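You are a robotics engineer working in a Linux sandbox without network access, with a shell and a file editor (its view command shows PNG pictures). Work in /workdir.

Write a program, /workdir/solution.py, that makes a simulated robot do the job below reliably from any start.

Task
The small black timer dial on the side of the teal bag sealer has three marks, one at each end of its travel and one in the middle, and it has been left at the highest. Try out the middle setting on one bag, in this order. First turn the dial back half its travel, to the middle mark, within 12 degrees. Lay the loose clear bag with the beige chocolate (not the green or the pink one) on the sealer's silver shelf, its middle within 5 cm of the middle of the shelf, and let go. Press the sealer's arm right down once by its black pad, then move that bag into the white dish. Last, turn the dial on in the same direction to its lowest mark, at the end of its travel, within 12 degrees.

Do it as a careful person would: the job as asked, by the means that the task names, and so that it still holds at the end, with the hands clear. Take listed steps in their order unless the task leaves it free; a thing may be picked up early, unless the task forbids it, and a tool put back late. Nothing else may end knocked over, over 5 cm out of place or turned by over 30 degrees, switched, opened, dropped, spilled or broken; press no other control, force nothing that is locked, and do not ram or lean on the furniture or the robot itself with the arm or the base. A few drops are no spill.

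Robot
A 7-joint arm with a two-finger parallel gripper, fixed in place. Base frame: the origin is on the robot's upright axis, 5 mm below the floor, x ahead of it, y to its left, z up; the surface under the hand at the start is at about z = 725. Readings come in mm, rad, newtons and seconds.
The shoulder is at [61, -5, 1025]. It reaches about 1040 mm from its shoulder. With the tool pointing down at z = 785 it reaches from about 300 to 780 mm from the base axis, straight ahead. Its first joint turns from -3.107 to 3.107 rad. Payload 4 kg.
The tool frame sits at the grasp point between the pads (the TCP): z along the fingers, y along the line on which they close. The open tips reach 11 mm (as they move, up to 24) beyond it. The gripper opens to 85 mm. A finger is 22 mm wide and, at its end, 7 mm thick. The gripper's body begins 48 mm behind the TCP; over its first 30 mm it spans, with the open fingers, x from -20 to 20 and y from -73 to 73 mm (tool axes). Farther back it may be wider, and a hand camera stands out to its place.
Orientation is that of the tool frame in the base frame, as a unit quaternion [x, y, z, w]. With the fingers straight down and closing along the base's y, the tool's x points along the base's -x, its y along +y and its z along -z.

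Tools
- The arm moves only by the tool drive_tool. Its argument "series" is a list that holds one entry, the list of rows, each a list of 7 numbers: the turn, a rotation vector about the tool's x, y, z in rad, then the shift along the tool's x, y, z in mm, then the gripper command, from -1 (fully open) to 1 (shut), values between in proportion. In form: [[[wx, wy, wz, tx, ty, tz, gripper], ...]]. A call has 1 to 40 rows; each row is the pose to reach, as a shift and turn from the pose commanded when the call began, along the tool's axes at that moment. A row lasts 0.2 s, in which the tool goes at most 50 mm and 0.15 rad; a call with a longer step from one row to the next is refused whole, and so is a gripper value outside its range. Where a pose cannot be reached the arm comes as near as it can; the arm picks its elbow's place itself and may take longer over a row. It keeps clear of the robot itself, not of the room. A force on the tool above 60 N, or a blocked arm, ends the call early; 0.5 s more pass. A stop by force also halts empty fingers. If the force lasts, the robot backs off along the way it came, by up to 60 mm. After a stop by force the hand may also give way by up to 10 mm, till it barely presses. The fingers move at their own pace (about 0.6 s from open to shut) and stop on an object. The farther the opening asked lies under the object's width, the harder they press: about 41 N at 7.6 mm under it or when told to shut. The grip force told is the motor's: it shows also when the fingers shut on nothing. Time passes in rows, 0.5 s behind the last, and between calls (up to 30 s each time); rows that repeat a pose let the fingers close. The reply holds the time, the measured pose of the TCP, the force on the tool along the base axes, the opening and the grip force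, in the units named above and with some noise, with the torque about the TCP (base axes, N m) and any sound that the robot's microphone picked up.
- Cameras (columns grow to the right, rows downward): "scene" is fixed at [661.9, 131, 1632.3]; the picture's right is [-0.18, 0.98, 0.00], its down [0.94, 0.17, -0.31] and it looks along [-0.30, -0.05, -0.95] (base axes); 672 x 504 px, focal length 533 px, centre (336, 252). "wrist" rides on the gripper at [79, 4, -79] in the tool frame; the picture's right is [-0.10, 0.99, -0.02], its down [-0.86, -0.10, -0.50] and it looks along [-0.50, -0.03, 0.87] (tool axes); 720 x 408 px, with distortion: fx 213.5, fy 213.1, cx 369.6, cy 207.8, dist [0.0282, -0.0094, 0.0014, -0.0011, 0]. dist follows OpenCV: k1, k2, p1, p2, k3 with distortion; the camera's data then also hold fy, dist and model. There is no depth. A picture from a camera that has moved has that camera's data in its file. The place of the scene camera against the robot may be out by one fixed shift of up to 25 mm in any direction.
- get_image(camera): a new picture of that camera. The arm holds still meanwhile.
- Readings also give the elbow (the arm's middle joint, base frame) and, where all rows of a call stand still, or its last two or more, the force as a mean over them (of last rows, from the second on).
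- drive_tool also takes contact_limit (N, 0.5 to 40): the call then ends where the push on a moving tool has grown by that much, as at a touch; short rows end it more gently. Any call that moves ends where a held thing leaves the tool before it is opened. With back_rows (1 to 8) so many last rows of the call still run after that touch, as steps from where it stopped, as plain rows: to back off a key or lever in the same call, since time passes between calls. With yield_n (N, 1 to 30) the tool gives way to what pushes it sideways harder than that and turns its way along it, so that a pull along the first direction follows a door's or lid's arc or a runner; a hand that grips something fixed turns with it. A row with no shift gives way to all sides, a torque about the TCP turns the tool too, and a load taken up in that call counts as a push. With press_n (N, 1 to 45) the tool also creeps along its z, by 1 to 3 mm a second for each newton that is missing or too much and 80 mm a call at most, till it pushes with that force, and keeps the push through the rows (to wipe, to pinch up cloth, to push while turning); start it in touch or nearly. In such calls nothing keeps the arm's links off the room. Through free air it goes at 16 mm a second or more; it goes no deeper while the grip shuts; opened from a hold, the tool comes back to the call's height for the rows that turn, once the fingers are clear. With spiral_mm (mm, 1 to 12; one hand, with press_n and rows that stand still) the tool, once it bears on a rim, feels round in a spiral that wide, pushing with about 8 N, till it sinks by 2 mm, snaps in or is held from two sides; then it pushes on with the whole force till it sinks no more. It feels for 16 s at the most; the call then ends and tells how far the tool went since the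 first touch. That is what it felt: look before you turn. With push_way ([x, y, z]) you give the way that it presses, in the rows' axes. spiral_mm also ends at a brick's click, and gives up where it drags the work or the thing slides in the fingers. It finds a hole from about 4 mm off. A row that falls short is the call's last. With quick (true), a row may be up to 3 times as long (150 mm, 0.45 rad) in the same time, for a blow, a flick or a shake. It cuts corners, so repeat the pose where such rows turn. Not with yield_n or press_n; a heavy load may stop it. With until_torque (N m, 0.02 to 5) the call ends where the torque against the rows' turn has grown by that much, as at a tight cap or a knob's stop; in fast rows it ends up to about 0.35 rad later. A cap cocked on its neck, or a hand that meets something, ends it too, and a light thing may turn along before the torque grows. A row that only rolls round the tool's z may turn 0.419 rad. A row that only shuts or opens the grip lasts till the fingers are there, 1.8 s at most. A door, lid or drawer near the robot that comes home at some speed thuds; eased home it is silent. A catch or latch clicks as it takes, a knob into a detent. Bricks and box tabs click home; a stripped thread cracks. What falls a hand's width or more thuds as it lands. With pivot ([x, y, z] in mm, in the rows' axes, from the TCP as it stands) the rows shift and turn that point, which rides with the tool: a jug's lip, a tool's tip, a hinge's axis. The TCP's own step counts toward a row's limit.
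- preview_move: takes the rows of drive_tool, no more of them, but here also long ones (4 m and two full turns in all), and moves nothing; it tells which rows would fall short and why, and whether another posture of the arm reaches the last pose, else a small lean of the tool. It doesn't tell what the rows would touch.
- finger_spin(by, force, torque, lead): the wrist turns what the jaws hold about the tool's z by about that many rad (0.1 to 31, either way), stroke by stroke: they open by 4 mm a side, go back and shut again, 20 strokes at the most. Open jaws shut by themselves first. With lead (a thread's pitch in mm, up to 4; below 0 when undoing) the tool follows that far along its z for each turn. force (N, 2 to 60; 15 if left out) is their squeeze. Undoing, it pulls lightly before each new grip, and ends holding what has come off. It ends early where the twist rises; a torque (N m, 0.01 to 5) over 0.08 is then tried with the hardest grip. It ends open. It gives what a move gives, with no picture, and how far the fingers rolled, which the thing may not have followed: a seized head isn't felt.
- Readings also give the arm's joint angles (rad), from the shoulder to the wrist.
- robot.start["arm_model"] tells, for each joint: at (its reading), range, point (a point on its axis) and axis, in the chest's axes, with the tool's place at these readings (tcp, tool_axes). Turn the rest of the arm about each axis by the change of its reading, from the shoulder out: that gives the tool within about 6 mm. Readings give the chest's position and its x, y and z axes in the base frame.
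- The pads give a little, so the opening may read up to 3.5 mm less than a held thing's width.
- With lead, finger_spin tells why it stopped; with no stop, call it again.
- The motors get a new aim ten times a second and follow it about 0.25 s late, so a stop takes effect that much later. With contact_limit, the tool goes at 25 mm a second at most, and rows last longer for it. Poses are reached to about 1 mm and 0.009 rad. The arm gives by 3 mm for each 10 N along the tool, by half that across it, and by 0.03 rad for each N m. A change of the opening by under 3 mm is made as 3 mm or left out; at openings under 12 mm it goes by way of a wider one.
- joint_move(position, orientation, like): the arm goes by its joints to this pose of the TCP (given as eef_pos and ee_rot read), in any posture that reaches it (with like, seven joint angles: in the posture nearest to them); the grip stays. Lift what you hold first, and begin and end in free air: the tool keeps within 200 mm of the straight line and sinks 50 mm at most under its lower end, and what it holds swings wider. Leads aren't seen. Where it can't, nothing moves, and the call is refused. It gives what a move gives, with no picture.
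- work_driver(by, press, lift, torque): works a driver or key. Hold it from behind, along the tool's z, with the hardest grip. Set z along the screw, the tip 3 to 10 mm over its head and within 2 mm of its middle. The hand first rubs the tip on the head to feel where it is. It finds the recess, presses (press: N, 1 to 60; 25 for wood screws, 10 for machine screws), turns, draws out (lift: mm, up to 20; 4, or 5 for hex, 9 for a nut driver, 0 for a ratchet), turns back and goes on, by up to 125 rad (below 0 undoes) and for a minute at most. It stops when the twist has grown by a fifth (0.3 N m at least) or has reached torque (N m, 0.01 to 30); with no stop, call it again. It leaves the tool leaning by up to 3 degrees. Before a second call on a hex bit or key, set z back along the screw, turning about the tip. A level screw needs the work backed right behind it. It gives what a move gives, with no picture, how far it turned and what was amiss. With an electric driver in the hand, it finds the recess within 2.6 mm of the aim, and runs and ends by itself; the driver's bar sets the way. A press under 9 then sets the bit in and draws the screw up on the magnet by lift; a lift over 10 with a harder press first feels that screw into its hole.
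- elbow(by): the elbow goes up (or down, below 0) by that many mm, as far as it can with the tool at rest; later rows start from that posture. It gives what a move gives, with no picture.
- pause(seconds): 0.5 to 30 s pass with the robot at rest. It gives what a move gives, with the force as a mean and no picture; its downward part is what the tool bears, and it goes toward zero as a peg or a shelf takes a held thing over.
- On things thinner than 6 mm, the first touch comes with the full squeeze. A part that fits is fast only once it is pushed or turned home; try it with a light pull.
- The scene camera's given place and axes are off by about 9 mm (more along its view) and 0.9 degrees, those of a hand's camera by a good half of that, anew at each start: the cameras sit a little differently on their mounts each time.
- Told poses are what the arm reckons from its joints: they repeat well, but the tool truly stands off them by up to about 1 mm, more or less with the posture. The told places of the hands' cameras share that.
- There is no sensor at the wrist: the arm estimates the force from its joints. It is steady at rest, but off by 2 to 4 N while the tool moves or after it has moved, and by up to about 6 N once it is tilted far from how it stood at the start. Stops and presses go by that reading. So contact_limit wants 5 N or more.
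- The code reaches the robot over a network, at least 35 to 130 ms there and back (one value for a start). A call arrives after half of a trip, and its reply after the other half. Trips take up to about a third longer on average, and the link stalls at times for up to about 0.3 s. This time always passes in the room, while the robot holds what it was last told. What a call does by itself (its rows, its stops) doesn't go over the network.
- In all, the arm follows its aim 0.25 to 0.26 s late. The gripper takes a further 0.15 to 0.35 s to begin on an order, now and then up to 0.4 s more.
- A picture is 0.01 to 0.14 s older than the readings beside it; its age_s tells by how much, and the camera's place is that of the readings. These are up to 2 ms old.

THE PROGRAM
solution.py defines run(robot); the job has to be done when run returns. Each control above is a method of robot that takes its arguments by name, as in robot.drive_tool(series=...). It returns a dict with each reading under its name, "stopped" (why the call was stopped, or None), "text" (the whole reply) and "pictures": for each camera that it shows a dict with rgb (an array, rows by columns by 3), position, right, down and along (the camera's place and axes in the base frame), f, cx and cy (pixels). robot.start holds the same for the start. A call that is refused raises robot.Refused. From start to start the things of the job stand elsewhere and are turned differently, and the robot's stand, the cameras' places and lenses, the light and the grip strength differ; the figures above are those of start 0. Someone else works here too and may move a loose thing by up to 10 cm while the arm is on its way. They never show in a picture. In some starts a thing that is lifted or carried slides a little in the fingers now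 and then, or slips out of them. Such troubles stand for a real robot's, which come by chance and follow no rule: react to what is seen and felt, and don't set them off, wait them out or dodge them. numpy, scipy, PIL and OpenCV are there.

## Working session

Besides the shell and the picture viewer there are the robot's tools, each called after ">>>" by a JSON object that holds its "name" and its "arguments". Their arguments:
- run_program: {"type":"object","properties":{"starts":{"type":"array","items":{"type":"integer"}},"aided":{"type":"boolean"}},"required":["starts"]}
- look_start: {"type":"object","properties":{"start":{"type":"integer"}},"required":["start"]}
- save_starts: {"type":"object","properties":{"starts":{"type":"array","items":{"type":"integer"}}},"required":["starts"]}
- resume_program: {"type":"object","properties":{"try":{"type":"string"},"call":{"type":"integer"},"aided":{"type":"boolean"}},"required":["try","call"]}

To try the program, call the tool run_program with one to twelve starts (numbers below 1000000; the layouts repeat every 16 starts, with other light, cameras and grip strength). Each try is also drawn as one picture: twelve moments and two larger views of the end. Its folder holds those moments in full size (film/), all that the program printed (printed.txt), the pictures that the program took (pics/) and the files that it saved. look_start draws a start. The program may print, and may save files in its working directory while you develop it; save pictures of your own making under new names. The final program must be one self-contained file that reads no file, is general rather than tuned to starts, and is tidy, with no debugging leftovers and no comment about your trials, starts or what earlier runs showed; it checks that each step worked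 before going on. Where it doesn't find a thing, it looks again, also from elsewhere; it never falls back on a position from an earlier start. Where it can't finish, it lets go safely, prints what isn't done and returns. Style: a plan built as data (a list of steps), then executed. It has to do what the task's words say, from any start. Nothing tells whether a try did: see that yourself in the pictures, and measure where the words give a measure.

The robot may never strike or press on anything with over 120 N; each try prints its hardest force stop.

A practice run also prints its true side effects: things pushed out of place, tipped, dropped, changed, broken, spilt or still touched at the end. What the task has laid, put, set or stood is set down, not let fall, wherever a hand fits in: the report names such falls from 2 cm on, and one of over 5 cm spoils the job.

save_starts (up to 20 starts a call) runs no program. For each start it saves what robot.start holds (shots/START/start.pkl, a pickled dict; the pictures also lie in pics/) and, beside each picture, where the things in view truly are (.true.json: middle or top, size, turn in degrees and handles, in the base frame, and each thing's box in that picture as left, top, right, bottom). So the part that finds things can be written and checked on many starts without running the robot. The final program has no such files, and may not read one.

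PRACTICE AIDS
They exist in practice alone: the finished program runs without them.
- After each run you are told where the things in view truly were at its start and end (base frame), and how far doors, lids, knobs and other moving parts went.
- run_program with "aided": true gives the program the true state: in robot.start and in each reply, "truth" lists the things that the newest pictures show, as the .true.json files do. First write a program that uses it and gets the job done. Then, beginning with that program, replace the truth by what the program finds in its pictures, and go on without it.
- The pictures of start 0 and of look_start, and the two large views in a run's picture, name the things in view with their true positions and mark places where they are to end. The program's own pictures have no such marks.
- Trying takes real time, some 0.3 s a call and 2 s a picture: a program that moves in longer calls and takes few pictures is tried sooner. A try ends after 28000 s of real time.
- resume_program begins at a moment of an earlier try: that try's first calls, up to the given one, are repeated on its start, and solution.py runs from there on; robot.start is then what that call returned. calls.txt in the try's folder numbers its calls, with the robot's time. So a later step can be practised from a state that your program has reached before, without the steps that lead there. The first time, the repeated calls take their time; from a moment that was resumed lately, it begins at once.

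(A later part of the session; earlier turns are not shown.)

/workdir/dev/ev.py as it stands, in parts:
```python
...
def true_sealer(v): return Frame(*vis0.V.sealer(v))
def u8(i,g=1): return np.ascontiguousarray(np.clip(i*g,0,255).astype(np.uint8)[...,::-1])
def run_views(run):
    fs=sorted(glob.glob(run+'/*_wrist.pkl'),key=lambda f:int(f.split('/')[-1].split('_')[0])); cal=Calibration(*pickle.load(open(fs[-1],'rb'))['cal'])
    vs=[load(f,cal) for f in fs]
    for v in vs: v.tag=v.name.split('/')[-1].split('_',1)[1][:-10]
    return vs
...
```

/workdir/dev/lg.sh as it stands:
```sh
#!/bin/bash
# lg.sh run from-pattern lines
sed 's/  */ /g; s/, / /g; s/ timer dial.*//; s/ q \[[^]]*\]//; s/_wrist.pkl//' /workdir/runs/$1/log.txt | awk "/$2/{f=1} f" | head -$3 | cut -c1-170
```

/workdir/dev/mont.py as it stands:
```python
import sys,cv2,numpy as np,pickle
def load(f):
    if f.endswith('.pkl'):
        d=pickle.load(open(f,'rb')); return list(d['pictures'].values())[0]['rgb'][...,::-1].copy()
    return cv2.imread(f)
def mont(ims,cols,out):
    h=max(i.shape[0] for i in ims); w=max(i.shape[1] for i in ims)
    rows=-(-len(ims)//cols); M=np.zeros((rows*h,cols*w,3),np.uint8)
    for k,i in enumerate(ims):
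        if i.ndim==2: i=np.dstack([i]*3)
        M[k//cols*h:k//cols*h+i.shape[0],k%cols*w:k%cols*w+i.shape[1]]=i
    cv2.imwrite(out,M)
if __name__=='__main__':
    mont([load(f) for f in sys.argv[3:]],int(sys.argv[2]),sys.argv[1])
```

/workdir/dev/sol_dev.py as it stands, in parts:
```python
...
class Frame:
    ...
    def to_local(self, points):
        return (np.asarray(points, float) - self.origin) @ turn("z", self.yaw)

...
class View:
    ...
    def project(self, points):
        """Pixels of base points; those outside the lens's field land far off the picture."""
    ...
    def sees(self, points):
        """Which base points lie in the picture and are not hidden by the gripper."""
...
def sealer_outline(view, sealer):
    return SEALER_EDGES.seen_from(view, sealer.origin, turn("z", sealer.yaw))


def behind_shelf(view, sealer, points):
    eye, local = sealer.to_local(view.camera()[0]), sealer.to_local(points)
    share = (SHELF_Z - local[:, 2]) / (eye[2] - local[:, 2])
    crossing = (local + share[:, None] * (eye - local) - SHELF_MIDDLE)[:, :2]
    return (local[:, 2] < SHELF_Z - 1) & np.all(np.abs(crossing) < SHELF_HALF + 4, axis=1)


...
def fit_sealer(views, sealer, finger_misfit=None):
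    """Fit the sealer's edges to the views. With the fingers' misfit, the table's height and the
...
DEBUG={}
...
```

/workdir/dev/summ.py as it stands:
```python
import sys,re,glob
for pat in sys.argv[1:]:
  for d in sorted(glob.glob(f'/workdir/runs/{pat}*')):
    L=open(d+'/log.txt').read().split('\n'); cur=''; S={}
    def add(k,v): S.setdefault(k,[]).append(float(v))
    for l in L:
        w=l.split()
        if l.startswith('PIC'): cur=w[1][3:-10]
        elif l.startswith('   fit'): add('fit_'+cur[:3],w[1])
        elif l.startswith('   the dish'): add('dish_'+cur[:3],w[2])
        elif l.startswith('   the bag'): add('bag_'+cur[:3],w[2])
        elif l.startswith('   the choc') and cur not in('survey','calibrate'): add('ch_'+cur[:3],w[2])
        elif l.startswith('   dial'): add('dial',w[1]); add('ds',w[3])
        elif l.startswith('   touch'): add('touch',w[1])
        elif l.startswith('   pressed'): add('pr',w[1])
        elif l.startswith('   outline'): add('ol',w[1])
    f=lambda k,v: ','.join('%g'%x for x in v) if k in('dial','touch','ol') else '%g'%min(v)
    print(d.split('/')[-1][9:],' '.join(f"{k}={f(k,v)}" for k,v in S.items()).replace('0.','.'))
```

```bash
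cd /workdir; dev/lg.sh 011_start28 09_pick 26; for s in 16 30 31 39; do echo == $s; grep -n "PIC" runs/011_start$s/log.txt | sed 's/ timer dial.*//' | sed -n '8,17p' | cut -c1-120; done; grep -n "fit " runs/011_start31/log.txt | head -30
```

```text
PIC 09_pick_up bag [365.0 335.0 723.0] -25.0 0
 the bag 0.77 (347.0 343.0 718.4 -24.0) off [0. 0.] 2
pick_up drive t 49.9 [364.5 334.1 858.2] F [-0.5 -0.7 -1.2] w 60.4 0.1 bag [365.0 335.0 723.0] -25.0 0
pick_up drive t 51.5 [347.3 343.0 776.9] F [-0.9 -1.0 0.3] w 60.4 0.1 bag [365.0 335.0 723.0] -25.0 0
pick_up drive t 53.2 [347.4 343.1 749.1] F [-1.8 -0.5 2.9] w 60.4 0.0 bag [365.0 335.0 723.0] -25.0 0
PIC 10_pick_up bag [365.0 335.0 723.0] -25.0 0
 the bag 0.88 (346.0 344.0 718.4 -25.0) off [-1.3 0.5] -1
pick_up drive t 56.2 [347.6 343.5 737.4] F [-1.3 -0.1 2.3] w 60.4 0.0 stopped in row 10: the force on the tool changed b bag [365.0 335.0 723.0] -25.0 0
 touch 0.2
pick_up drive t 57.0 [347.7 343.5 738.4] F [-1.7 1.1 -0.1] w 60.4 0.1 bag [365.0 335.0 723.0] -25.0 0
pick_up drive t 59.1 [348.2 344.3 741.1] F [-0.2 0.0 4.0] w 39.9 21.5 bag [366.0 337.0 723.0] -24.0 0
pick_up drive t 60.3 [347.1 343.2 750.5] F [-1.1 -0.8 -1.5] w 39.9 21.3 bag [365.0 336.0 732.0] -24.0 0
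fetch_bag drive t 61.7 [345.7 343.7 823.4] F [-2.2 0.9 -1.3] w 39.9 20.7 bag [363.0 336.0 805.0] -25.0 0
lay_on_shelf joint t 63.6 [402.4 309.4 823.3] F [-2.1 -0.4 -0.6] w 34.3 0.2 the held thing left the tool; the commanded pose i bag [387.0 262.0 723.0] 1.0 0
back_off pause t 64.7 [401.7 309.8 823.5] F [-2.3 -0.2 -1.9] w 34.3 0.1 bag [387.0 262.0 723.0] 1.0 0
back_off drive t 65.9 [401.6 309.8 823.5] F [-2.3 -0.2 -1.9] w 44.6 0.0 bag [387.0 262.0 723.0] 1.0 0
back_off drive t 67.8 [402.5 309.8 883.4] F [-2.1 0.1 0.2] w 44.6 0.1 bag [387.0 262.0 723.0] 1.0 0
back_off drive t 69.6 [360.9 309.5 978.0] F [-0.3 -1.3 -0.5] w 44.6 0.0 bag [387.0 262.0 723.0] 1.0 0
look_round drive t 71.3 [361.0 309.5 977.8] F [-0.2 -1.3 -0.5] w 85.1 0.1 bag [387.0 262.0 723.0] 1.0 0
survey joint t 74.1 [399.9 149.9 1053.7] F [-0.6 -0.7 -0.1] w 85.1 0.0 bag [387.0 262.0 723.0] 1.0 0
PIC 11_survey bag [387.0 262.0 723.0] 1.0 0
survey joint t 76.4 [349.7 340.5 1032.9] F [-0.3 -2.6 1.5] w 85.1 0.0 bag [387.0 262.0 723.0] 1.0 0
PIC 12_survey bag [387.0 262.0 723.0] 1.0 0
survey joint t 78.6 [480.2 300.4 1013.4] F [-2.1 -0.7 -0.3] w 85.1 0.1 bag [387.0 262.0 723.0] 1.0 0
PIC 13_survey bag [387.0 262.0 723.0] 1.0 0
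 fit 0.92 n 274 (743.5 -15.0 718.4 0.7)
== 16
37:PIC 07_turn_dial_wrist.pkl bag [431.0, 302.0, 733.0] 25.0 0
47:PIC 08_turn_dial_wrist.pkl bag [431.0, 302.0, 733.0] 25.0 0
57:PIC 09_turn_dial_wrist.pkl bag [431.0, 302.0, 733.0] 25.0 0
62:PIC 10_pick_up_wrist.pkl bag [431.0, 302.0, 733.0] 25.0 0
67:PIC 11_pick_up_wrist.pkl bag [402.0, 291.0, 733.0] 25.0 0
75:PIC 12_survey_wrist.pkl bag [402.0, 291.0, 733.0] 25.0 0
77:PIC 13_survey_wrist.pkl bag [402.0, 291.0, 733.0] 25.0 0
79:PIC 14_survey_wrist.pkl bag [402.0, 291.0, 733.0] 25.0 0
88:PIC 15_pick_up_wrist.pkl bag [402.0, 291.0, 733.0] 25.0 0
93:PIC 16_pick_up_wrist.pkl bag [402.0, 291.0, 733.0] 25.0 0
== 30
37:PIC 07_turn_dial_wrist.pkl bag [333.0, 372.0, 719.0] -6.0 0
47:PIC 08_turn_dial_wrist.pkl bag [333.0, 372.0, 719.0] -6.0 0
52:PIC 09_pick_up_wrist.pkl bag [333.0, 372.0, 719.0] -6.0 0
57:PIC 10_pick_up_wrist.pkl bag [395.0, 370.0, 719.0] -6.0 0
65:PIC 11_survey_wrist.pkl bag [395.0, 370.0, 719.0] -6.0 0
67:PIC 12_survey_wrist.pkl bag [395.0, 370.0, 719.0] -6.0 0
69:PIC 13_survey_wrist.pkl bag [395.0, 370.0, 719.0] -6.0 0
78:PIC 14_pick_up_wrist.pkl bag [395.0, 370.0, 719.0] -6.0 0
83:PIC 15_pick_up_wrist.pkl bag [395.0, 370.0, 719.0] -6.0 0
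94:PIC 16_lay_on_shelf_wrist.pkl bag [608.0, 155.0, 803.0] 3.0 0
== 31
37:PIC 07_turn_dial_wrist.pkl bag [416.0, 311.0, 728.0] 179.0 0
47:PIC 08_turn_dial_wrist.pkl bag [416.0, 311.0, 728.0] 179.0 0
57:PIC 09_turn_dial_wrist.pkl bag [416.0, 311.0, 728.0] 179.0 0
62:PIC 10_pick_up_wrist.pkl bag [416.0, 311.0, 728.0] 179.0 0
67:PIC 11_pick_up_wrist.pkl bag [490.0, 261.0, 728.0] 178.0 0
75:PIC 12_survey_wrist.pkl bag [490.0, 261.0, 728.0] 178.0 0
77:PIC 13_survey_wrist.pkl bag [490.0, 261.0, 728.0] 178.0 0
79:PIC 14_survey_wrist.pkl bag [490.0, 261.0, 728.0] 178.0 0
88:PIC 15_pick_up_wrist.pkl bag [490.0, 261.0, 728.0] 178.0 0
93:PIC 16_pick_up_wrist.pkl bag [490.0, 261.0, 728.0] 178.0 0
== 39
37:PIC 07_turn_dial_wrist.pkl bag [309.0, 361.0, 725.0] -34.0 0
47:PIC 08_turn_dial_wrist.pkl bag [309.0, 361.0, 725.0] -34.0 0
52:PIC 09_pick_up_wrist.pkl bag [309.0, 361.0, 725.0] -34.0 0
57:PIC 10_pick_up_wrist.pkl bag [334.0, 344.0, 725.0] -33.0 0
65:PIC 11_survey_wrist.pkl bag [334.0, 344.0, 725.0] -33.0 0
67:PIC 12_survey_wrist.pkl bag [334.0, 344.0, 725.0] -33.0 0
69:PIC 13_survey_wrist.pkl bag [334.0, 344.0, 725.0] -33.0 0
78:PIC 14_pick_up_wrist.pkl bag [334.0, 344.0, 725.0] -33.0 0
83:PIC 15_pick_up_wrist.pkl bag [334.0, 344.0, 725.0] -33.0 0
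94:PIC 16_lay_on_shelf_wrist.pkl bag [659.0, 165.0, 808.0] 2.0 0
9:   fit 0.86 n 253 (710.2 -76.6 726.2 -3.9)
14:   fit 0.89 n 496 (708.3 -73.1 724.2 -3.8)
23:   fit 0.93 n 122 (708.2 -74.2 724.2 -3.8)
28:   fit 0.65 n 79 (709.9 -74.9 724.2 -3.9)
38:   fit 0.67 n 78 (710.0 -75.7 724.2 -3.9)
48:   fit 0.66 n 79 (709.9 -74.9 724.2 -3.9)
58:   fit 0.71 n 78 (709.7 -75.7 724.2 -3.9)
80:   fit 0.84 n 249 (708.3 -73.5 724.2 -3.9)
105:   fit 0.71 n 73 (709.2 -74.4 724.2 -3.8)
118:   fit 0.87 n 122 (708.9 -73.9 724.2 -3.8)
171:   fit 0.92 n 122 (708.7 -74.2 724.2 -3.8)
176:   fit 0.75 n 79 (709.2 -74.8 724.2 -3.9)
186:   fit 0.49 n 79 (710.0 -75.8 724.2 -3.9)
196:   fit 0.72 n 80 (710.4 -74.3 724.2 -3.8)
206:   fit 0.86 n 250 (707.9 -73.5 724.2 -3.9)
```

```bash
cd /workdir; cat dev/ev.py; cat dev/t9.py; sed -n '168,200p' runs/011_start31/log.txt | cut -c1-150; grep -h "fit " runs/01[01]*/log.txt | awk '{print $2, $4}' | sort -n | head -12
```

```text
import sys,glob,pickle,json,time
sys.path.insert(0,'/workdir/dev')
from sol_dev import *
from mont import mont
import vis0
np.set_printoptions(linewidth=200,suppress=True,precision=2)
BA=json.load(open('dev/ba.json'))
def load(f,cal):
    d=pickle.load(open(f,'rb')); l=d['last']
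    v=View(d['pictures']['wrist'],Pose(np.array(l['eef_pos']),Rotation.from_quat(l['ee_rot']).as_matrix()),l['gripper_width'],cal); v.T=d['T']; v.name=f; return v
def views(run,tag,cal): return [load(f,cal) for f in sorted(glob.glob(f'{run}/*_{tag}_wrist.pkl'))]
def true_sealer(v): return Frame(*vis0.V.sealer(v))
def u8(i,g=1): return np.ascontiguousarray(np.clip(i*g,0,255).astype(np.uint8)[...,::-1])
def run_views(run):
    fs=sorted(glob.glob(run+'/*_wrist.pkl'),key=lambda f:int(f.split('/')[-1].split('_')[0])); cal=Calibration(*pickle.load(open(fs[-1],'rb'))['cal'])
    vs=[load(f,cal) for f in fs]
    for v in vs: v.tag=v.name.split('/')[-1].split('_',1)[1][:-10]
    return vs
def TB(T,n='filled almond bag'):
    b=T[n]; return Frame(*(np.array(b['centre'])-[0,0,4]),b['yaw']+90).moved(-BAG_MIDDLE)
def err(r,t): f,s=r; e=t.to_local(f.origin); d=wrap(f.yaw-t.yaw); return ('%.2f'%s)+('' if np.hypot(*e[:2])<3.5 and abs(d)<3 else '(%.0f,%.0f,%.0f)'%(e[0],e[1],d))
from ev import *
from multiprocessing import Pool
def one(run):
    vs=run_views(run); z=true_sealer(vs[3]).z; sv=vs[:3]; T=sv[-1].T; t=TB(T)
    s=f"{run[14:]:5s} {err(BAG.match(sv,Frame(430,260,z),330,180),t)}"
    if 'filled matcha bag' in T: s+=' grn %.2f'%BAG.match(sv,TB(T,'filled matcha bag').moved(BAG_MIDDLE),36,180)[1]
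    s+=' else %.2f %.2f'%(BAG.match(sv,Frame(430,t.y+400,z),330,180)[1],BAG.match(sv,Frame(430,t.y-400,z),330,180)[1])
    for v in vs:
        if v.tag in('see_bag','pick_up','set_down','press_arm','lay_on_shelf') or (v.tag=='put_in_dish' and v.tool.tcp[2]<z+70):
            t=TB(v.T); P=BAG if t.z<z+2 else CHOCOLATE; s+=f" |{'T' if P is BAG else 'h' if v.opening<45 else 'c'}{err(P.match([v],t,36,18),t)}"
    return s.replace('0.','.')
if __name__=='__main__':
    cv2.setNumThreads(1)
    for s in Pool(4).map(one,[r for p in sys.argv[1:] for r in sorted(glob.glob(f'runs/{p}*'))]): print(s)
put_in_dish drive t 210.5 [444.5, 131.9, 889.1] F [1.2, -0.2, 1.1] w 84.8 0.1 q [ 0.3  0.4 -0.1  1.9  0.   0.8  1.3]  bag [448.0, 109.0, 732.0] -87.0 
turn_dial joint t 215.7 [567.7, 76.5, 914.1] F [0.2, 0.0, 0.7] w 84.8 0.0 q [ 0.2  0.5 -0.   1.8  0.1  0.7  2.8]  bag [448.0, 109.0, 732.0] -87.0 0 ti
PIC 26_turn_dial_wrist.pkl bag [448.0, 109.0, 732.0] -87.0 0 timer dial -0.8 arm -20.0
   fit 0.92 n 122 (708.7 -74.2 724.2 -3.8)
turn_dial drive t 216.9 [603.7, 175.9, 878.5] F [-0.3, -0.4, 1.7] w 84.8 0.0 q [0.6 0.6 0.3 1.8 0.3 0.4 2.4]  bag [448.0, 109.0, 732.0] -87.0 0 timer 
turn_dial drive t 218.3 [603.5, 176.1, 878.6] F [-0.1, -0.2, 2.3] w 32.5 0.0 q [0.6 0.6 0.3 1.8 0.3 0.4 2.4]  bag [448.0, 109.0, 732.0] -87.0 0 timer 
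turn_dial drive t 219.8 [646.0, 168.8, 798.9] F [-2.0, -2.4, 2.3] w 32.5 0.1 q [0.6 0.8 0.2 1.7 0.4 0.2 2.3]  bag [448.0, 109.0, 732.0] -87.0 0 timer 
PIC 27_turn_dial_wrist.pkl bag [448.0, 109.0, 732.0] -87.0 0 timer dial -0.8 arm -20.0
   fit 0.75 n 79 (709.2 -74.8 724.2 -3.9)
   dial 1 score 67
stroke_dial drive t 220.8 [649.8, 167.5, 790.4] F [-0.5, -3.3, 1.3] w 32.5 0.1 q [0.6 0.8 0.2 1.7 0.4 0.2 2.3]  bag [448.0, 109.0, 732.0] -87.0 0 time
stroke_dial drive t 222.7 [664.7, 165.8, 763.2] F [-1.7, -1.2, 1.7] w 32.5 0.1 q [0.5 0.9 0.2 1.7 0.4 0.2 2.3]  bag [448.0, 109.0, 732.0] -87.0 0 time
stroke_dial drive t 223.9 [664.7, 164.8, 763.4] F [-2.1, -2.6, 1.7] w 22.4 29.1 q [0.5 0.9 0.2 1.7 0.4 0.2 2.3]  bag [448.0, 109.0, 732.0] -87.0 0 tim
stroke_dial drive t 226.5 [664.9, 169.7, 761.9] F [-0.9, -4.2, 0.5] w 22.4 29.3 q [0.8 1.1 0.5 1.4 0.4 0.6 2.2]  bag [448.0, 109.0, 732.0] -87.0 0 tim
stroke_dial drive t 227.6 [664.8, 171.5, 762.7] F [-0.8, 1.1, -0.6] w 32.0 0.1 q [0.8 1.1 0.5 1.4 0.4 0.6 2.3]  bag [448.0, 109.0, 732.0] -87.0 0 time
stroke_dial drive t 229.0 [646.0, 188.7, 794.1] F [0.2, -0.9, 1.6] w 32.0 0.0 q [0.9 1.  0.5 1.5 0.4 0.7 2.2]  bag [448.0, 109.0, 732.0] -87.0 0 timer
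turn_dial drive t 230.4 [645.9, 169.6, 798.5] F [-1.7, 0.4, 2.1] w 32.0 0.1 q [0.6 0.8 0.3 1.7 0.3 0.2 2.4]  bag [448.0, 109.0, 732.0] -87.0 0 timer d
PIC 28_turn_dial_wrist.pkl bag [448.0, 109.0, 732.0] -87.0 0 timer dial -24.2 arm -20.0
   fit 0.49 n 79 (710.0 -75.8 724.2 -3.9)
   dial -22 score 70
stroke_dial drive t 231.3 [650.5, 168.7, 790.0] F [-0.2, -1.0, 2.8] w 32.0 0.0 q [0.6 0.8 0.3 1.7 0.3 0.2 2.4]  bag [448.0, 109.0, 732.0] -87.0 0 time
stroke_dial drive t 233.5 [664.4, 166.0, 763.5] F [-0.6, -0.3, 0.5] w 32.0 0.2 q [0.6 0.9 0.3 1.7 0.3 0.2 2.3]  bag [448.0, 109.0, 732.0] -87.0 0 time
stroke_dial drive t 234.6 [664.3, 164.8, 763.9] F [-0.7, -2.0, 0.5] w 22.4 29.1 q [0.6 0.9 0.3 1.7 0.3 0.2 2.3]  bag [448.0, 109.0, 732.0] -87.0 0 tim
stroke_dial drive t 237.2 [664.5, 170.2, 762.2] F [-3.4, -3.1, 0.5] w 22.4 30.0 q [0.9 1.1 0.5 1.4 0.4 0.6 2.3]  bag [448.0, 109.0, 732.0] -87.0 0 tim
stroke_dial drive t 238.3 [664.3, 171.5, 762.6] F [-0.7, -0.8, 0.4] w 32.0 0.1 q [0.9 1.1 0.5 1.4 0.4 0.6 2.3]  bag [448.0, 109.0, 732.0] -87.0 0 time
stroke_dial drive t 239.9 [646.7, 190.0, 792.9] F [-0.4, -2.1, 0.0] w 32.0 0.1 q [0.9 1.  0.5 1.4 0.4 0.7 2.3]  bag [448.0, 109.0, 732.0] -87.0 0 time
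turn_dial drive t 241.4 [645.8, 168.3, 799.2] F [-0.7, -0.5, 1.8] w 32.0 0.2 q [0.6 0.8 0.3 1.7 0.3 0.2 2.4]  bag [448.0, 109.0, 732.0] -87.0 0 timer 
PIC 29_turn_dial_wrist.pkl bag [448.0, 109.0, 732.0] -87.0 0 timer dial -49.1 arm -20.0
   fit 0.72 n 80 (710.4 -74.3 724.2 -3.8)
   dial -47 score 71
turn_dial drive t 242.8 [594.2, 177.2, 896.0] F [0.3, 0.6, -0.5] w 32.0 0.1 q [0.7 0.5 0.3 1.8 0.3 0.4 2.4]  bag [448.0, 109.0, 732.0] -87.0 0 timer d
look_round drive t 244.3 [594.3, 177.2, 896.2] F [0.1, 0.6, -0.9] w 85.3 0.0 q [0.7 0.5 0.3 1.8 0.3 0.4 2.4]  bag [448.0, 109.0, 732.0] -87.0 0 timer 
survey joint t 248.4 [399.6, 149.7, 1059.6] F [-0.1, -0.8, 0.7] w 85.3 0.0 q [ 0.3  0.3 -0.   1.5 -0.1  1.6  2.7]  bag [448.0, 109.0, 732.0] -87.0 0 t
0.05 110
0.09 162
0.10 109
0.12 113
0.13 84
0.14 74
0.17 95
0.18 77
0.19 133
0.21 186
0.34 205
0.36 76
```

```bash
cd /workdir; grep -H "  fit " runs/01[01]*/log.txt | awk '{print $3, $5, $1}' | sort -n | head -24; python3 dev/summ.py 010 | cut -c1-200
```

```text
0.05 110 runs/010_start2/log.txt:
0.09 162 runs/010_start13/log.txt:
0.10 109 runs/010_start13/log.txt:
0.12 113 runs/010_start5/log.txt:
0.13 84 runs/010_start2/log.txt:
0.14 74 runs/010_start13/log.txt:
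0.17 95 runs/010_start11/log.txt:
0.18 77 runs/010_start1/log.txt:
0.19 133 runs/010_start11/log.txt:
0.21 186 runs/010_start2/log.txt:
0.34 205 runs/010_start11/log.txt:
0.36 76 runs/010_start13/log.txt:
0.49 79 runs/011_start31/log.txt:
0.57 82 runs/011_start39/log.txt:
0.61 82 runs/011_start39/log.txt:
0.61 84 runs/011_start39/log.txt:
0.62 94 runs/010_start7/log.txt:
0.63 76 runs/010_start7/log.txt:
0.65 79 runs/011_start31/log.txt:
0.66 74 runs/010_start13/log.txt:
0.66 79 runs/011_start31/log.txt:
0.67 73 runs/011_start39/log.txt:
0.67 78 runs/011_start31/log.txt:
0.68 68 runs/011_start25/log.txt:
1 dish_sur=.88 fit_sur=.18 fit_cal=.88 dish_cal=.95 bag_cal=.93 ol=.19,0 fit_tur=.85 dial=53,24,2,2,-23,-49 ds=79 bag_see=.89 touch=.2,.8,.5,.9 fit_lay=.72 ch_lay=.52 ch_see=.85 fit_pre=.87 ch_pre=.83
11 dish_sur=.86 fit_sur=.17 fit_cal=.88 dish_cal=.95 bag_cal=.92 ol=.11,.03 fit_tur=.81 dial=45,25,2,3,-22,-49 ds=66 bag_see=.71 touch=-.4,.3,-.3,.3 fit_lay=.7 ch_lay=.53 ch_see=.85 fit_pre=.87 ch_pre
13 dish_sur=.86 fit_sur=.09 fit_cal=.9 dish_cal=.93 bag_cal=.95 ol=.21,.04 fit_tur=.84 dial=49,24,0,3,-24,-47 ds=84 bag_see=.87 touch=-.6,.1,-.5,-.2 fit_lay=.66 ch_lay=.53 ch_see=.82 fit_pre=.87 ch_pr
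15 dish_sur=.86 fit_sur=.83 fit_cal=.86 dish_cal=.92 bag_cal=.89 ol=.11,.01,.12,.02 fit_tur=.77 dial=48,25,3,0,-23,-48 ds=53 bag_see=.89 touch=.1,-.1,.7,-0,1.2 bag_sur=.91 fit_lay=.7 ch_lay=.53 ch_see
2 dish_sur=.87 fit_sur=.05 fit_cal=.91 dish_cal=.93 bag_cal=.95 ol=.18,.03 fit_tur=.84 dial=52,25,-2,1,-24,-47 ds=68 bag_see=.86 touch=-.5,.2,-.6,0 fit_lay=.7 ch_lay=.52 ch_see=.82 fit_pre=.91 ch_pre=
5 dish_sur=.93 fit_sur=.12 fit_cal=.89 dish_cal=.95 bag_cal=.95 ol=.3,.02 fit_tur=.83 dial=50,24,4,2,-23,-48 ds=70 bag_see=.86 touch=-.5,.2,-.4,0 fit_lay=.75 ch_lay=.42 ch_see=.73 fit_pre=.89 ch_pre=.
7 dish_sur=.92 fit_sur=.81 fit_cal=.84 dish_cal=.93 bag_cal=.87 ol=.17,.02,.17,.03,.03,.18 fit_tur=.62 dial=51,27,0,-3,-25,-47 ds=71 bag_see=.42 bag_sur=.49 touch=-1.1,-.1,-.6,.3 fit_lay=.63 ch_lay=.5
8 dish_sur=.94 fit_sur=.86 fit_cal=.89 dish_cal=.94 bag_cal=.96 ol=.21,.02 fit_tur=.86 dial=50,25,3,4,-23,-46 ds=89 bag_see=.84 touch=-.5,-0,-.6,-0 fit_lay=.73 ch_lay=.54 ch_see=.78 fit_pre=.89 ch_pre
```

```bash
cd /workdir; grep -n "  fit \|PIC" runs/010_start13/log.txt | cut -c1-90 | tail -24; cat runs/010_start13/printed.txt; diff <(sed -n '/^def spot_sealer/,/^def read_dial/p' runs/010_start13/solution.py) <(sed -n '/^def spot_sealer/,/^def read_dial/p' solution.py)
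```

```text
149:PIC 22_turn_dial_wrist.pkl bag [392.0, 152.0, 726.0] -4.0 0 timer dial -23.9 arm -20.0
150:   fit 0.88 n 75 (703.8 -3.3 718.2 -5.2)
159:PIC 23_turn_dial_wrist.pkl bag [392.0, 152.0, 726.0] -4.0 0 timer dial -47.9 arm -20.0
160:   fit 0.91 n 75 (703.6 -3.5 718.2 -5.2)
164:PIC 24_survey_wrist.pkl bag [392.0, 152.0, 726.0] -4.0 0 timer dial -47.9 arm -20.0
166:PIC 25_survey_wrist.pkl bag [392.0, 152.0, 726.0] -4.0 0 timer dial -47.9 arm -20.0
168:PIC 26_survey_wrist.pkl bag [392.0, 152.0, 726.0] -4.0 0 timer dial -47.9 arm -20.0
169:   fit 0.14 n 74 (821.7 -53.6 718.2 27.7)
171:PIC 27_survey_wrist.pkl bag [392.0, 152.0, 726.0] -4.0 0 timer dial -47.9 arm -20.0
173:PIC 28_survey_wrist.pkl bag [392.0, 152.0, 726.0] -4.0 0 timer dial -47.9 arm -20.0
175:PIC 29_survey_wrist.pkl bag [392.0, 152.0, 726.0] -4.0 0 timer dial -47.9 arm -20.0
176:   fit 0.10 n 109 (894.1 80.2 718.2 66.4)
178:PIC 30_survey_wrist.pkl bag [392.0, 152.0, 726.0] -4.0 0 timer dial -47.9 arm -20.0
180:PIC 31_survey_wrist.pkl bag [392.0, 152.0, 726.0] -4.0 0 timer dial -47.9 arm -20.0
182:PIC 32_survey_wrist.pkl bag [392.0, 152.0, 726.0] -4.0 0 timer dial -47.9 arm -20.0
183:   fit 0.36 n 76 (696.1 -68.5 718.2 -5.5)
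185:PIC 33_survey_wrist.pkl bag [392.0, 152.0, 726.0] -4.0 0 timer dial -47.9 arm -20.0
187:PIC 34_survey_wrist.pkl bag [392.0, 152.0, 726.0] -4.0 0 timer dial -47.9 arm -20.0
189:PIC 35_survey_wrist.pkl bag [392.0, 152.0, 726.0] -4.0 0 timer dial -47.9 arm -20.0
190:   fit 0.09 n 162 (896.8 -27.8 718.2 70.7)
192:PIC 36_survey_wrist.pkl bag [392.0, 152.0, 726.0] -4.0 0 timer dial -47.9 arm -20.0
194:PIC 37_survey_wrist.pkl bag [392.0, 152.0, 726.0] -4.0 0 timer dial -47.9 arm -20.0
196:PIC 38_survey_wrist.pkl bag [392.0, 152.0, 726.0] -4.0 0 timer dial -47.9 arm -20.0
197:   fit 0.79 n 262 (703.9 -3.5 718.2 -5.1)
All steps are done.
t 219.3 cpu 7 Fmax 28
```

```bash
cd /workdir; cat > dev/t10.py <<'E'
from ev import *
import sol_dev
ims=[]
for run,k in (('011_start31',27),('011_start31',28),('011_start39',6),('011_start39',27)):
    vs=run_views('runs/'+run); v=vs[k]; t=true_sealer(vs[3])
    s=fit_sealer([v],t); print(v.tag,sol_dev.DEBUG['fit'],t.to_local(s.origin),s.yaw-t.yaw)
    im=cv2.resize(u8(v.rgb),None,fx=1.5,fy=1.5,interpolation=cv2.INTER_CUBIC)
    found,ac,w=sol_dev.DEBUG['traces'][0]
    p,tg,nm=sealer_outline(v,s); px=v.project(p)
    seen=(v.sees(p+2*nm)&v.sees(p-2*nm)&~behind_shelf(v,s,p))
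    for a,b,ww,sn,c in zip(px,found,w,seen,ac):
        if sn:
            ok=ww>0.3 and abs((a-b)@c)<1
            cv2.circle(im,tuple(int(x) for x in (a+.5)*1.5),2,(0,255,0) if ok else (0,0,255) if ww>0.3 else (255,0,255),-1)
    ims.append(im)
cv2.imwrite('dev/m.png',np.vstack([np.hstack(ims[:2]),np.hstack(ims[2:])]))
E
python3 dev/t10.py
```

```text
turn_dial 0.6962025316455697 [ 1.46 -0.18  0.  ] 0.25367389814955654Traceback (most recent call last):
  File "/workdir/dev/t10.py", line 6, in <module>
    s=fit_sealer([v],t); print(v.tag,sol_dev.DEBUG['fit'],t.to_local(s.origin),s.yaw-t.yaw)
  File "/workdir/dev/sol_dev.py", line 427, in fit_sealer
    raise NotSeen("the sealer")
sol_dev.NotSeen: the sealer does not show where it was looked for
```

View /workdir/dev/m.png

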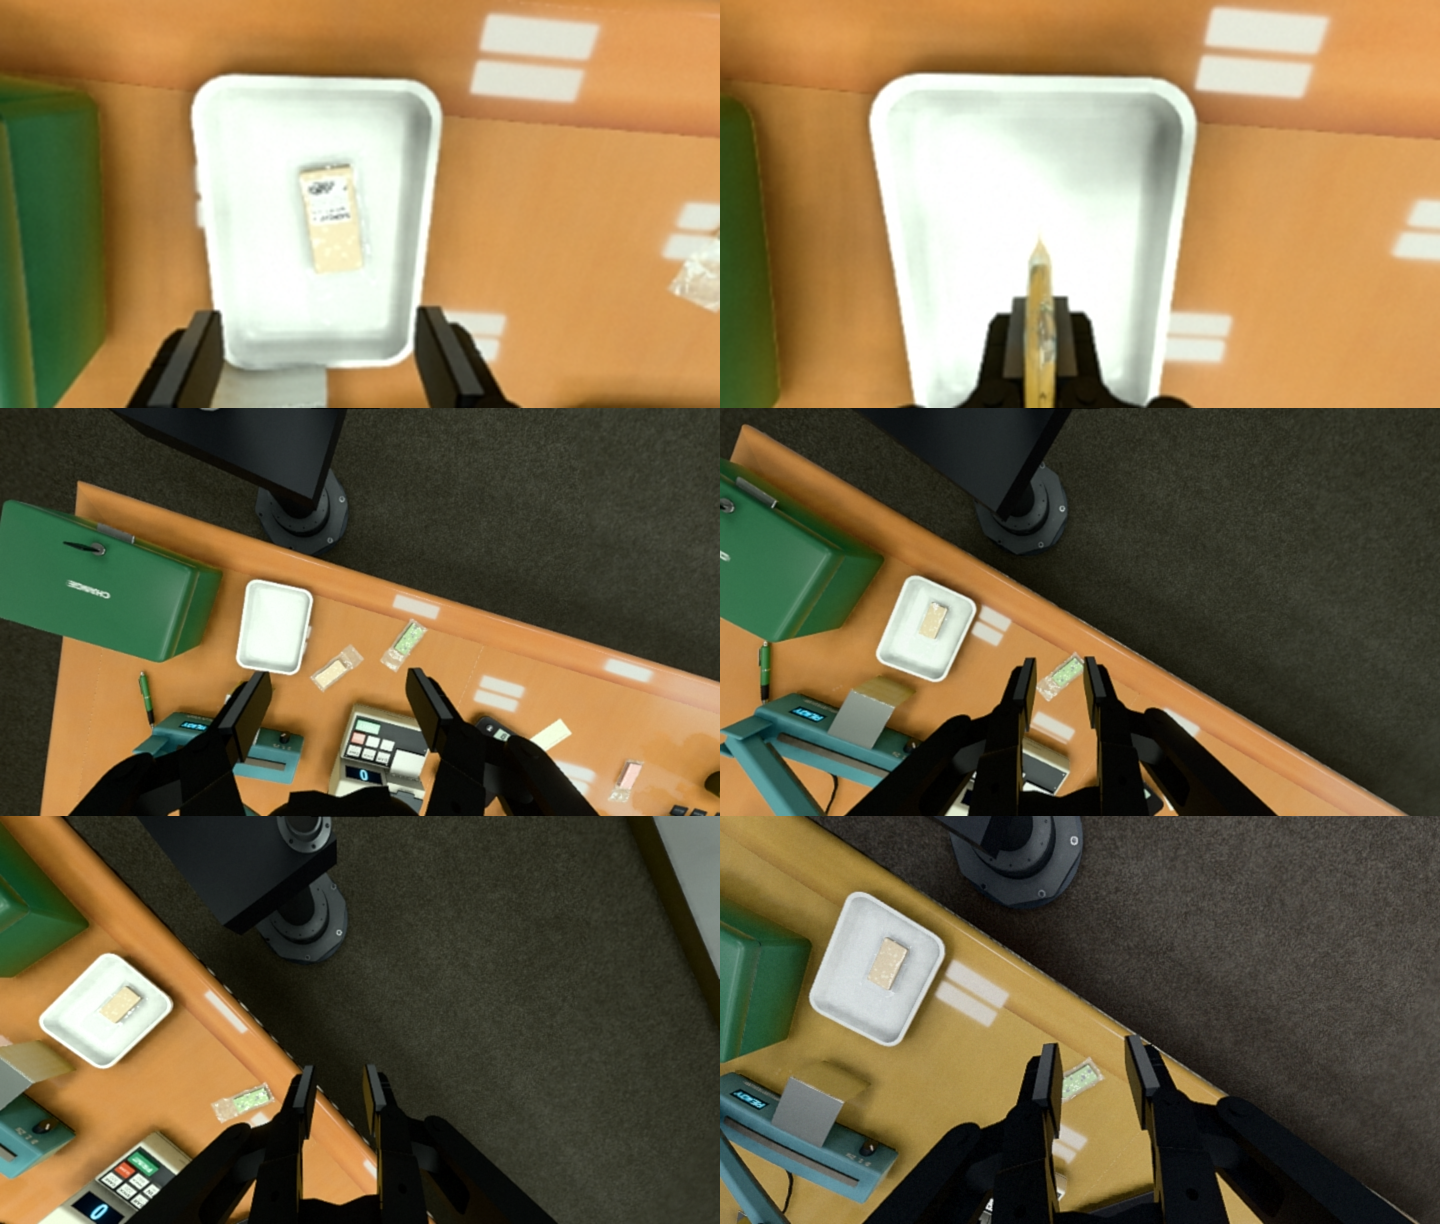

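```bash
cd /workdir; cat > dev/t10.py <<'E'
from ev import *
import sol_dev
ims=[]
L=[]
sol_dev.note=lambda *a: L.append(a)
for run,k in (('011_start31',27),('011_start31',28),('011_start39',6),('011_start39',27)):
    vs=run_views('runs/'+run); v=vs[k]; t=true_sealer(vs[3])
    try: fit_sealer([v],t)
    except NotSeen: pass
    s=L[-1][1]
    print(v.tag,sol_dev.DEBUG['fit'],t.to_local(s.origin),s.yaw-t.yaw)
    im=cv2.resize(u8(v.rgb),None,fx=1.3,fy=1.3,interpolation=cv2.INTER_CUBIC)
    found,ac,w=sol_dev.DEBUG['traces'][0]
    p,tg,nm=sealer_outline(v,s); px=v.project(p)
    seen=(v.sees(p+2*nm)&v.sees(p-2*nm)&~behind_shelf(v,s,p))
    for a,b,ww,sn,c in zip(px,found,w,seen,ac):
        if sn:
            ok=ww>0.3 and abs((a-b)@c)<1
            cv2.circle(im,tuple(int(x) for x in (a+.5)*1.3),2,(0,255,0) if ok else (0,0,255) if ww>0.3 else (255,0,255),-1)
    ims.append(im)
cv2.imwrite('dev/m.png',np.vstack([np.hstack(ims[:2]),np.hstack(ims[2:])]))
E
python3 dev/t10.py
```

```text
turn_dial 0.6962025316455697 [ 1.46 -0.18  0.  ] 0.25367389814955654
turn_dial 0.4375 [ 2.29 -1.24  0.  ] 0.19646897115072415
turn_dial 0.36470588235294116 [ 0.53 -2.35  0.  ] -0.3382434019447329
turn_dial 0.32941176470588235 [ 1.07 -2.65  0.  ] -0.3563958268191332
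```

View /workdir/dev/m.png

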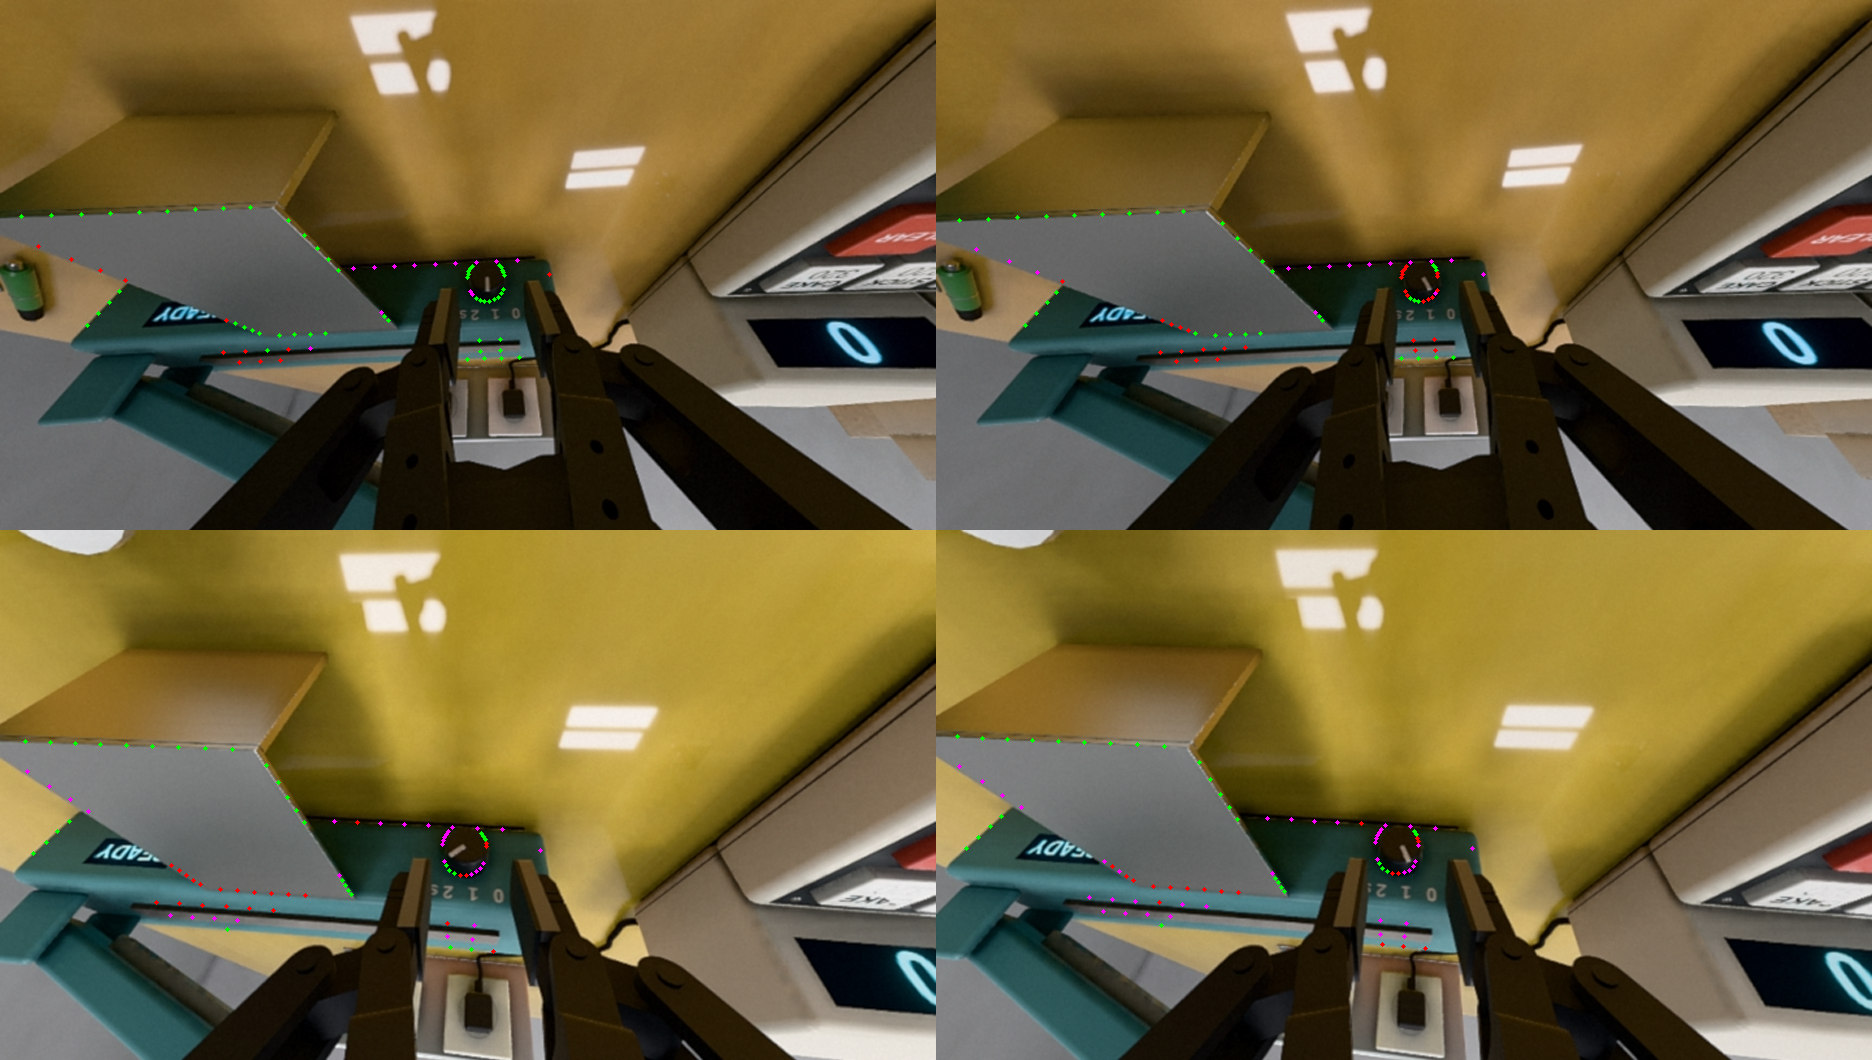

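```bash
cd /workdir; grep -l "left the tool" runs/*/log.txt runs/*/printed.txt 2>/dev/null; grep -B4 -A3 "left the tool" runs/010_start15/log.txt | sed 's/ q \[[^]]*\]//; s/ timer dial.*//' | cut -c1-200; cat runs/010_start15/printed.txt;  grep -n "" runs/011_start28/calls.txt | sed -n '44,52p' | cut -c1-200; cat shots/0/*wrist*.true.json 2>/dev/null | head -c 2500; ls shots/0 shots/0/pics
```

```text
runs/005_start1/log.txt
runs/007_start2/log.txt
runs/009_start5/log.txt
runs/010_start15/log.txt
runs/011_start28/log.txt
runs/004_start2/printed.txt
runs/009_start5/printed.txt
runs/010_start15/printed.txt
runs/011_start28/printed.txt
pick_up drive t 60.0 [437.3, 311.2, 749.9] F [-0.1, -0.2, 1.5] w 60.5 0.1 stopped in row 10: the force on the tool changed b bag [416.0, 311.0, 734.0] 179.0 0
   touch 0.1
pick_up drive t 60.8 [437.3, 310.9, 752.2] F [-0.4, -1.1, 0.1] w 60.5 0.0  bag [416.0, 311.0, 734.0] 179.0 0
pick_up drive t 62.0 [437.2, 311.5, 753.6] F [0.6, 0.1, 3.1] w 39.7 18.9  bag [417.0, 311.0, 734.0] 179.0 0
pick_up drive t 63.6 [437.5, 310.8, 763.3] F [0.8, -0.2, 1.2] w 33.9 0.8 stopped in row 3: the held thing left the tool; th bag [416.0, 304.0, 738.0] 178.0 12
back_off pause t 64.7 [437.4, 310.7, 763.2] F [0.9, -0.3, 1.0] w 33.9 0.0  bag [416.0, 303.0, 734.0] 179.0 0
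back_off drive t 65.8 [437.4, 310.7, 763.3] F [1.2, -0.5, 1.1] w 44.2 0.0  bag [416.0, 303.0, 734.0] 179.0 0
back_off drive t 67.8 [437.3, 311.5, 823.3] F [0.4, -0.5, -0.2] w 44.2 0.2  bag [416.0, 303.0, 734.0] 179.0 0
While trying to lay the bag on the shelf: stopped in row 3: the held thing left the tool; the commanded pose is now the measured one
All steps are done.
t 234.0 cpu 7 Fmax 14
44:44 60.3 s drive_tool
45:45 61.7 s drive_tool
46:46 63.6 s joint_move
47:47 64.7 s pause
48:48 65.9 s drive_tool
49:49 67.8 s drive_tool
50:50 69.6 s drive_tool
51:51 71.3 s drive_tool
52:52 74.1 s joint_move
shots/0:
pics
start.pkl

shots/0/pics:
000_scene.json
000_scene.png
000_scene.true.json
000_wrist.json
000_wrist.png
000_wrist.true.json
```

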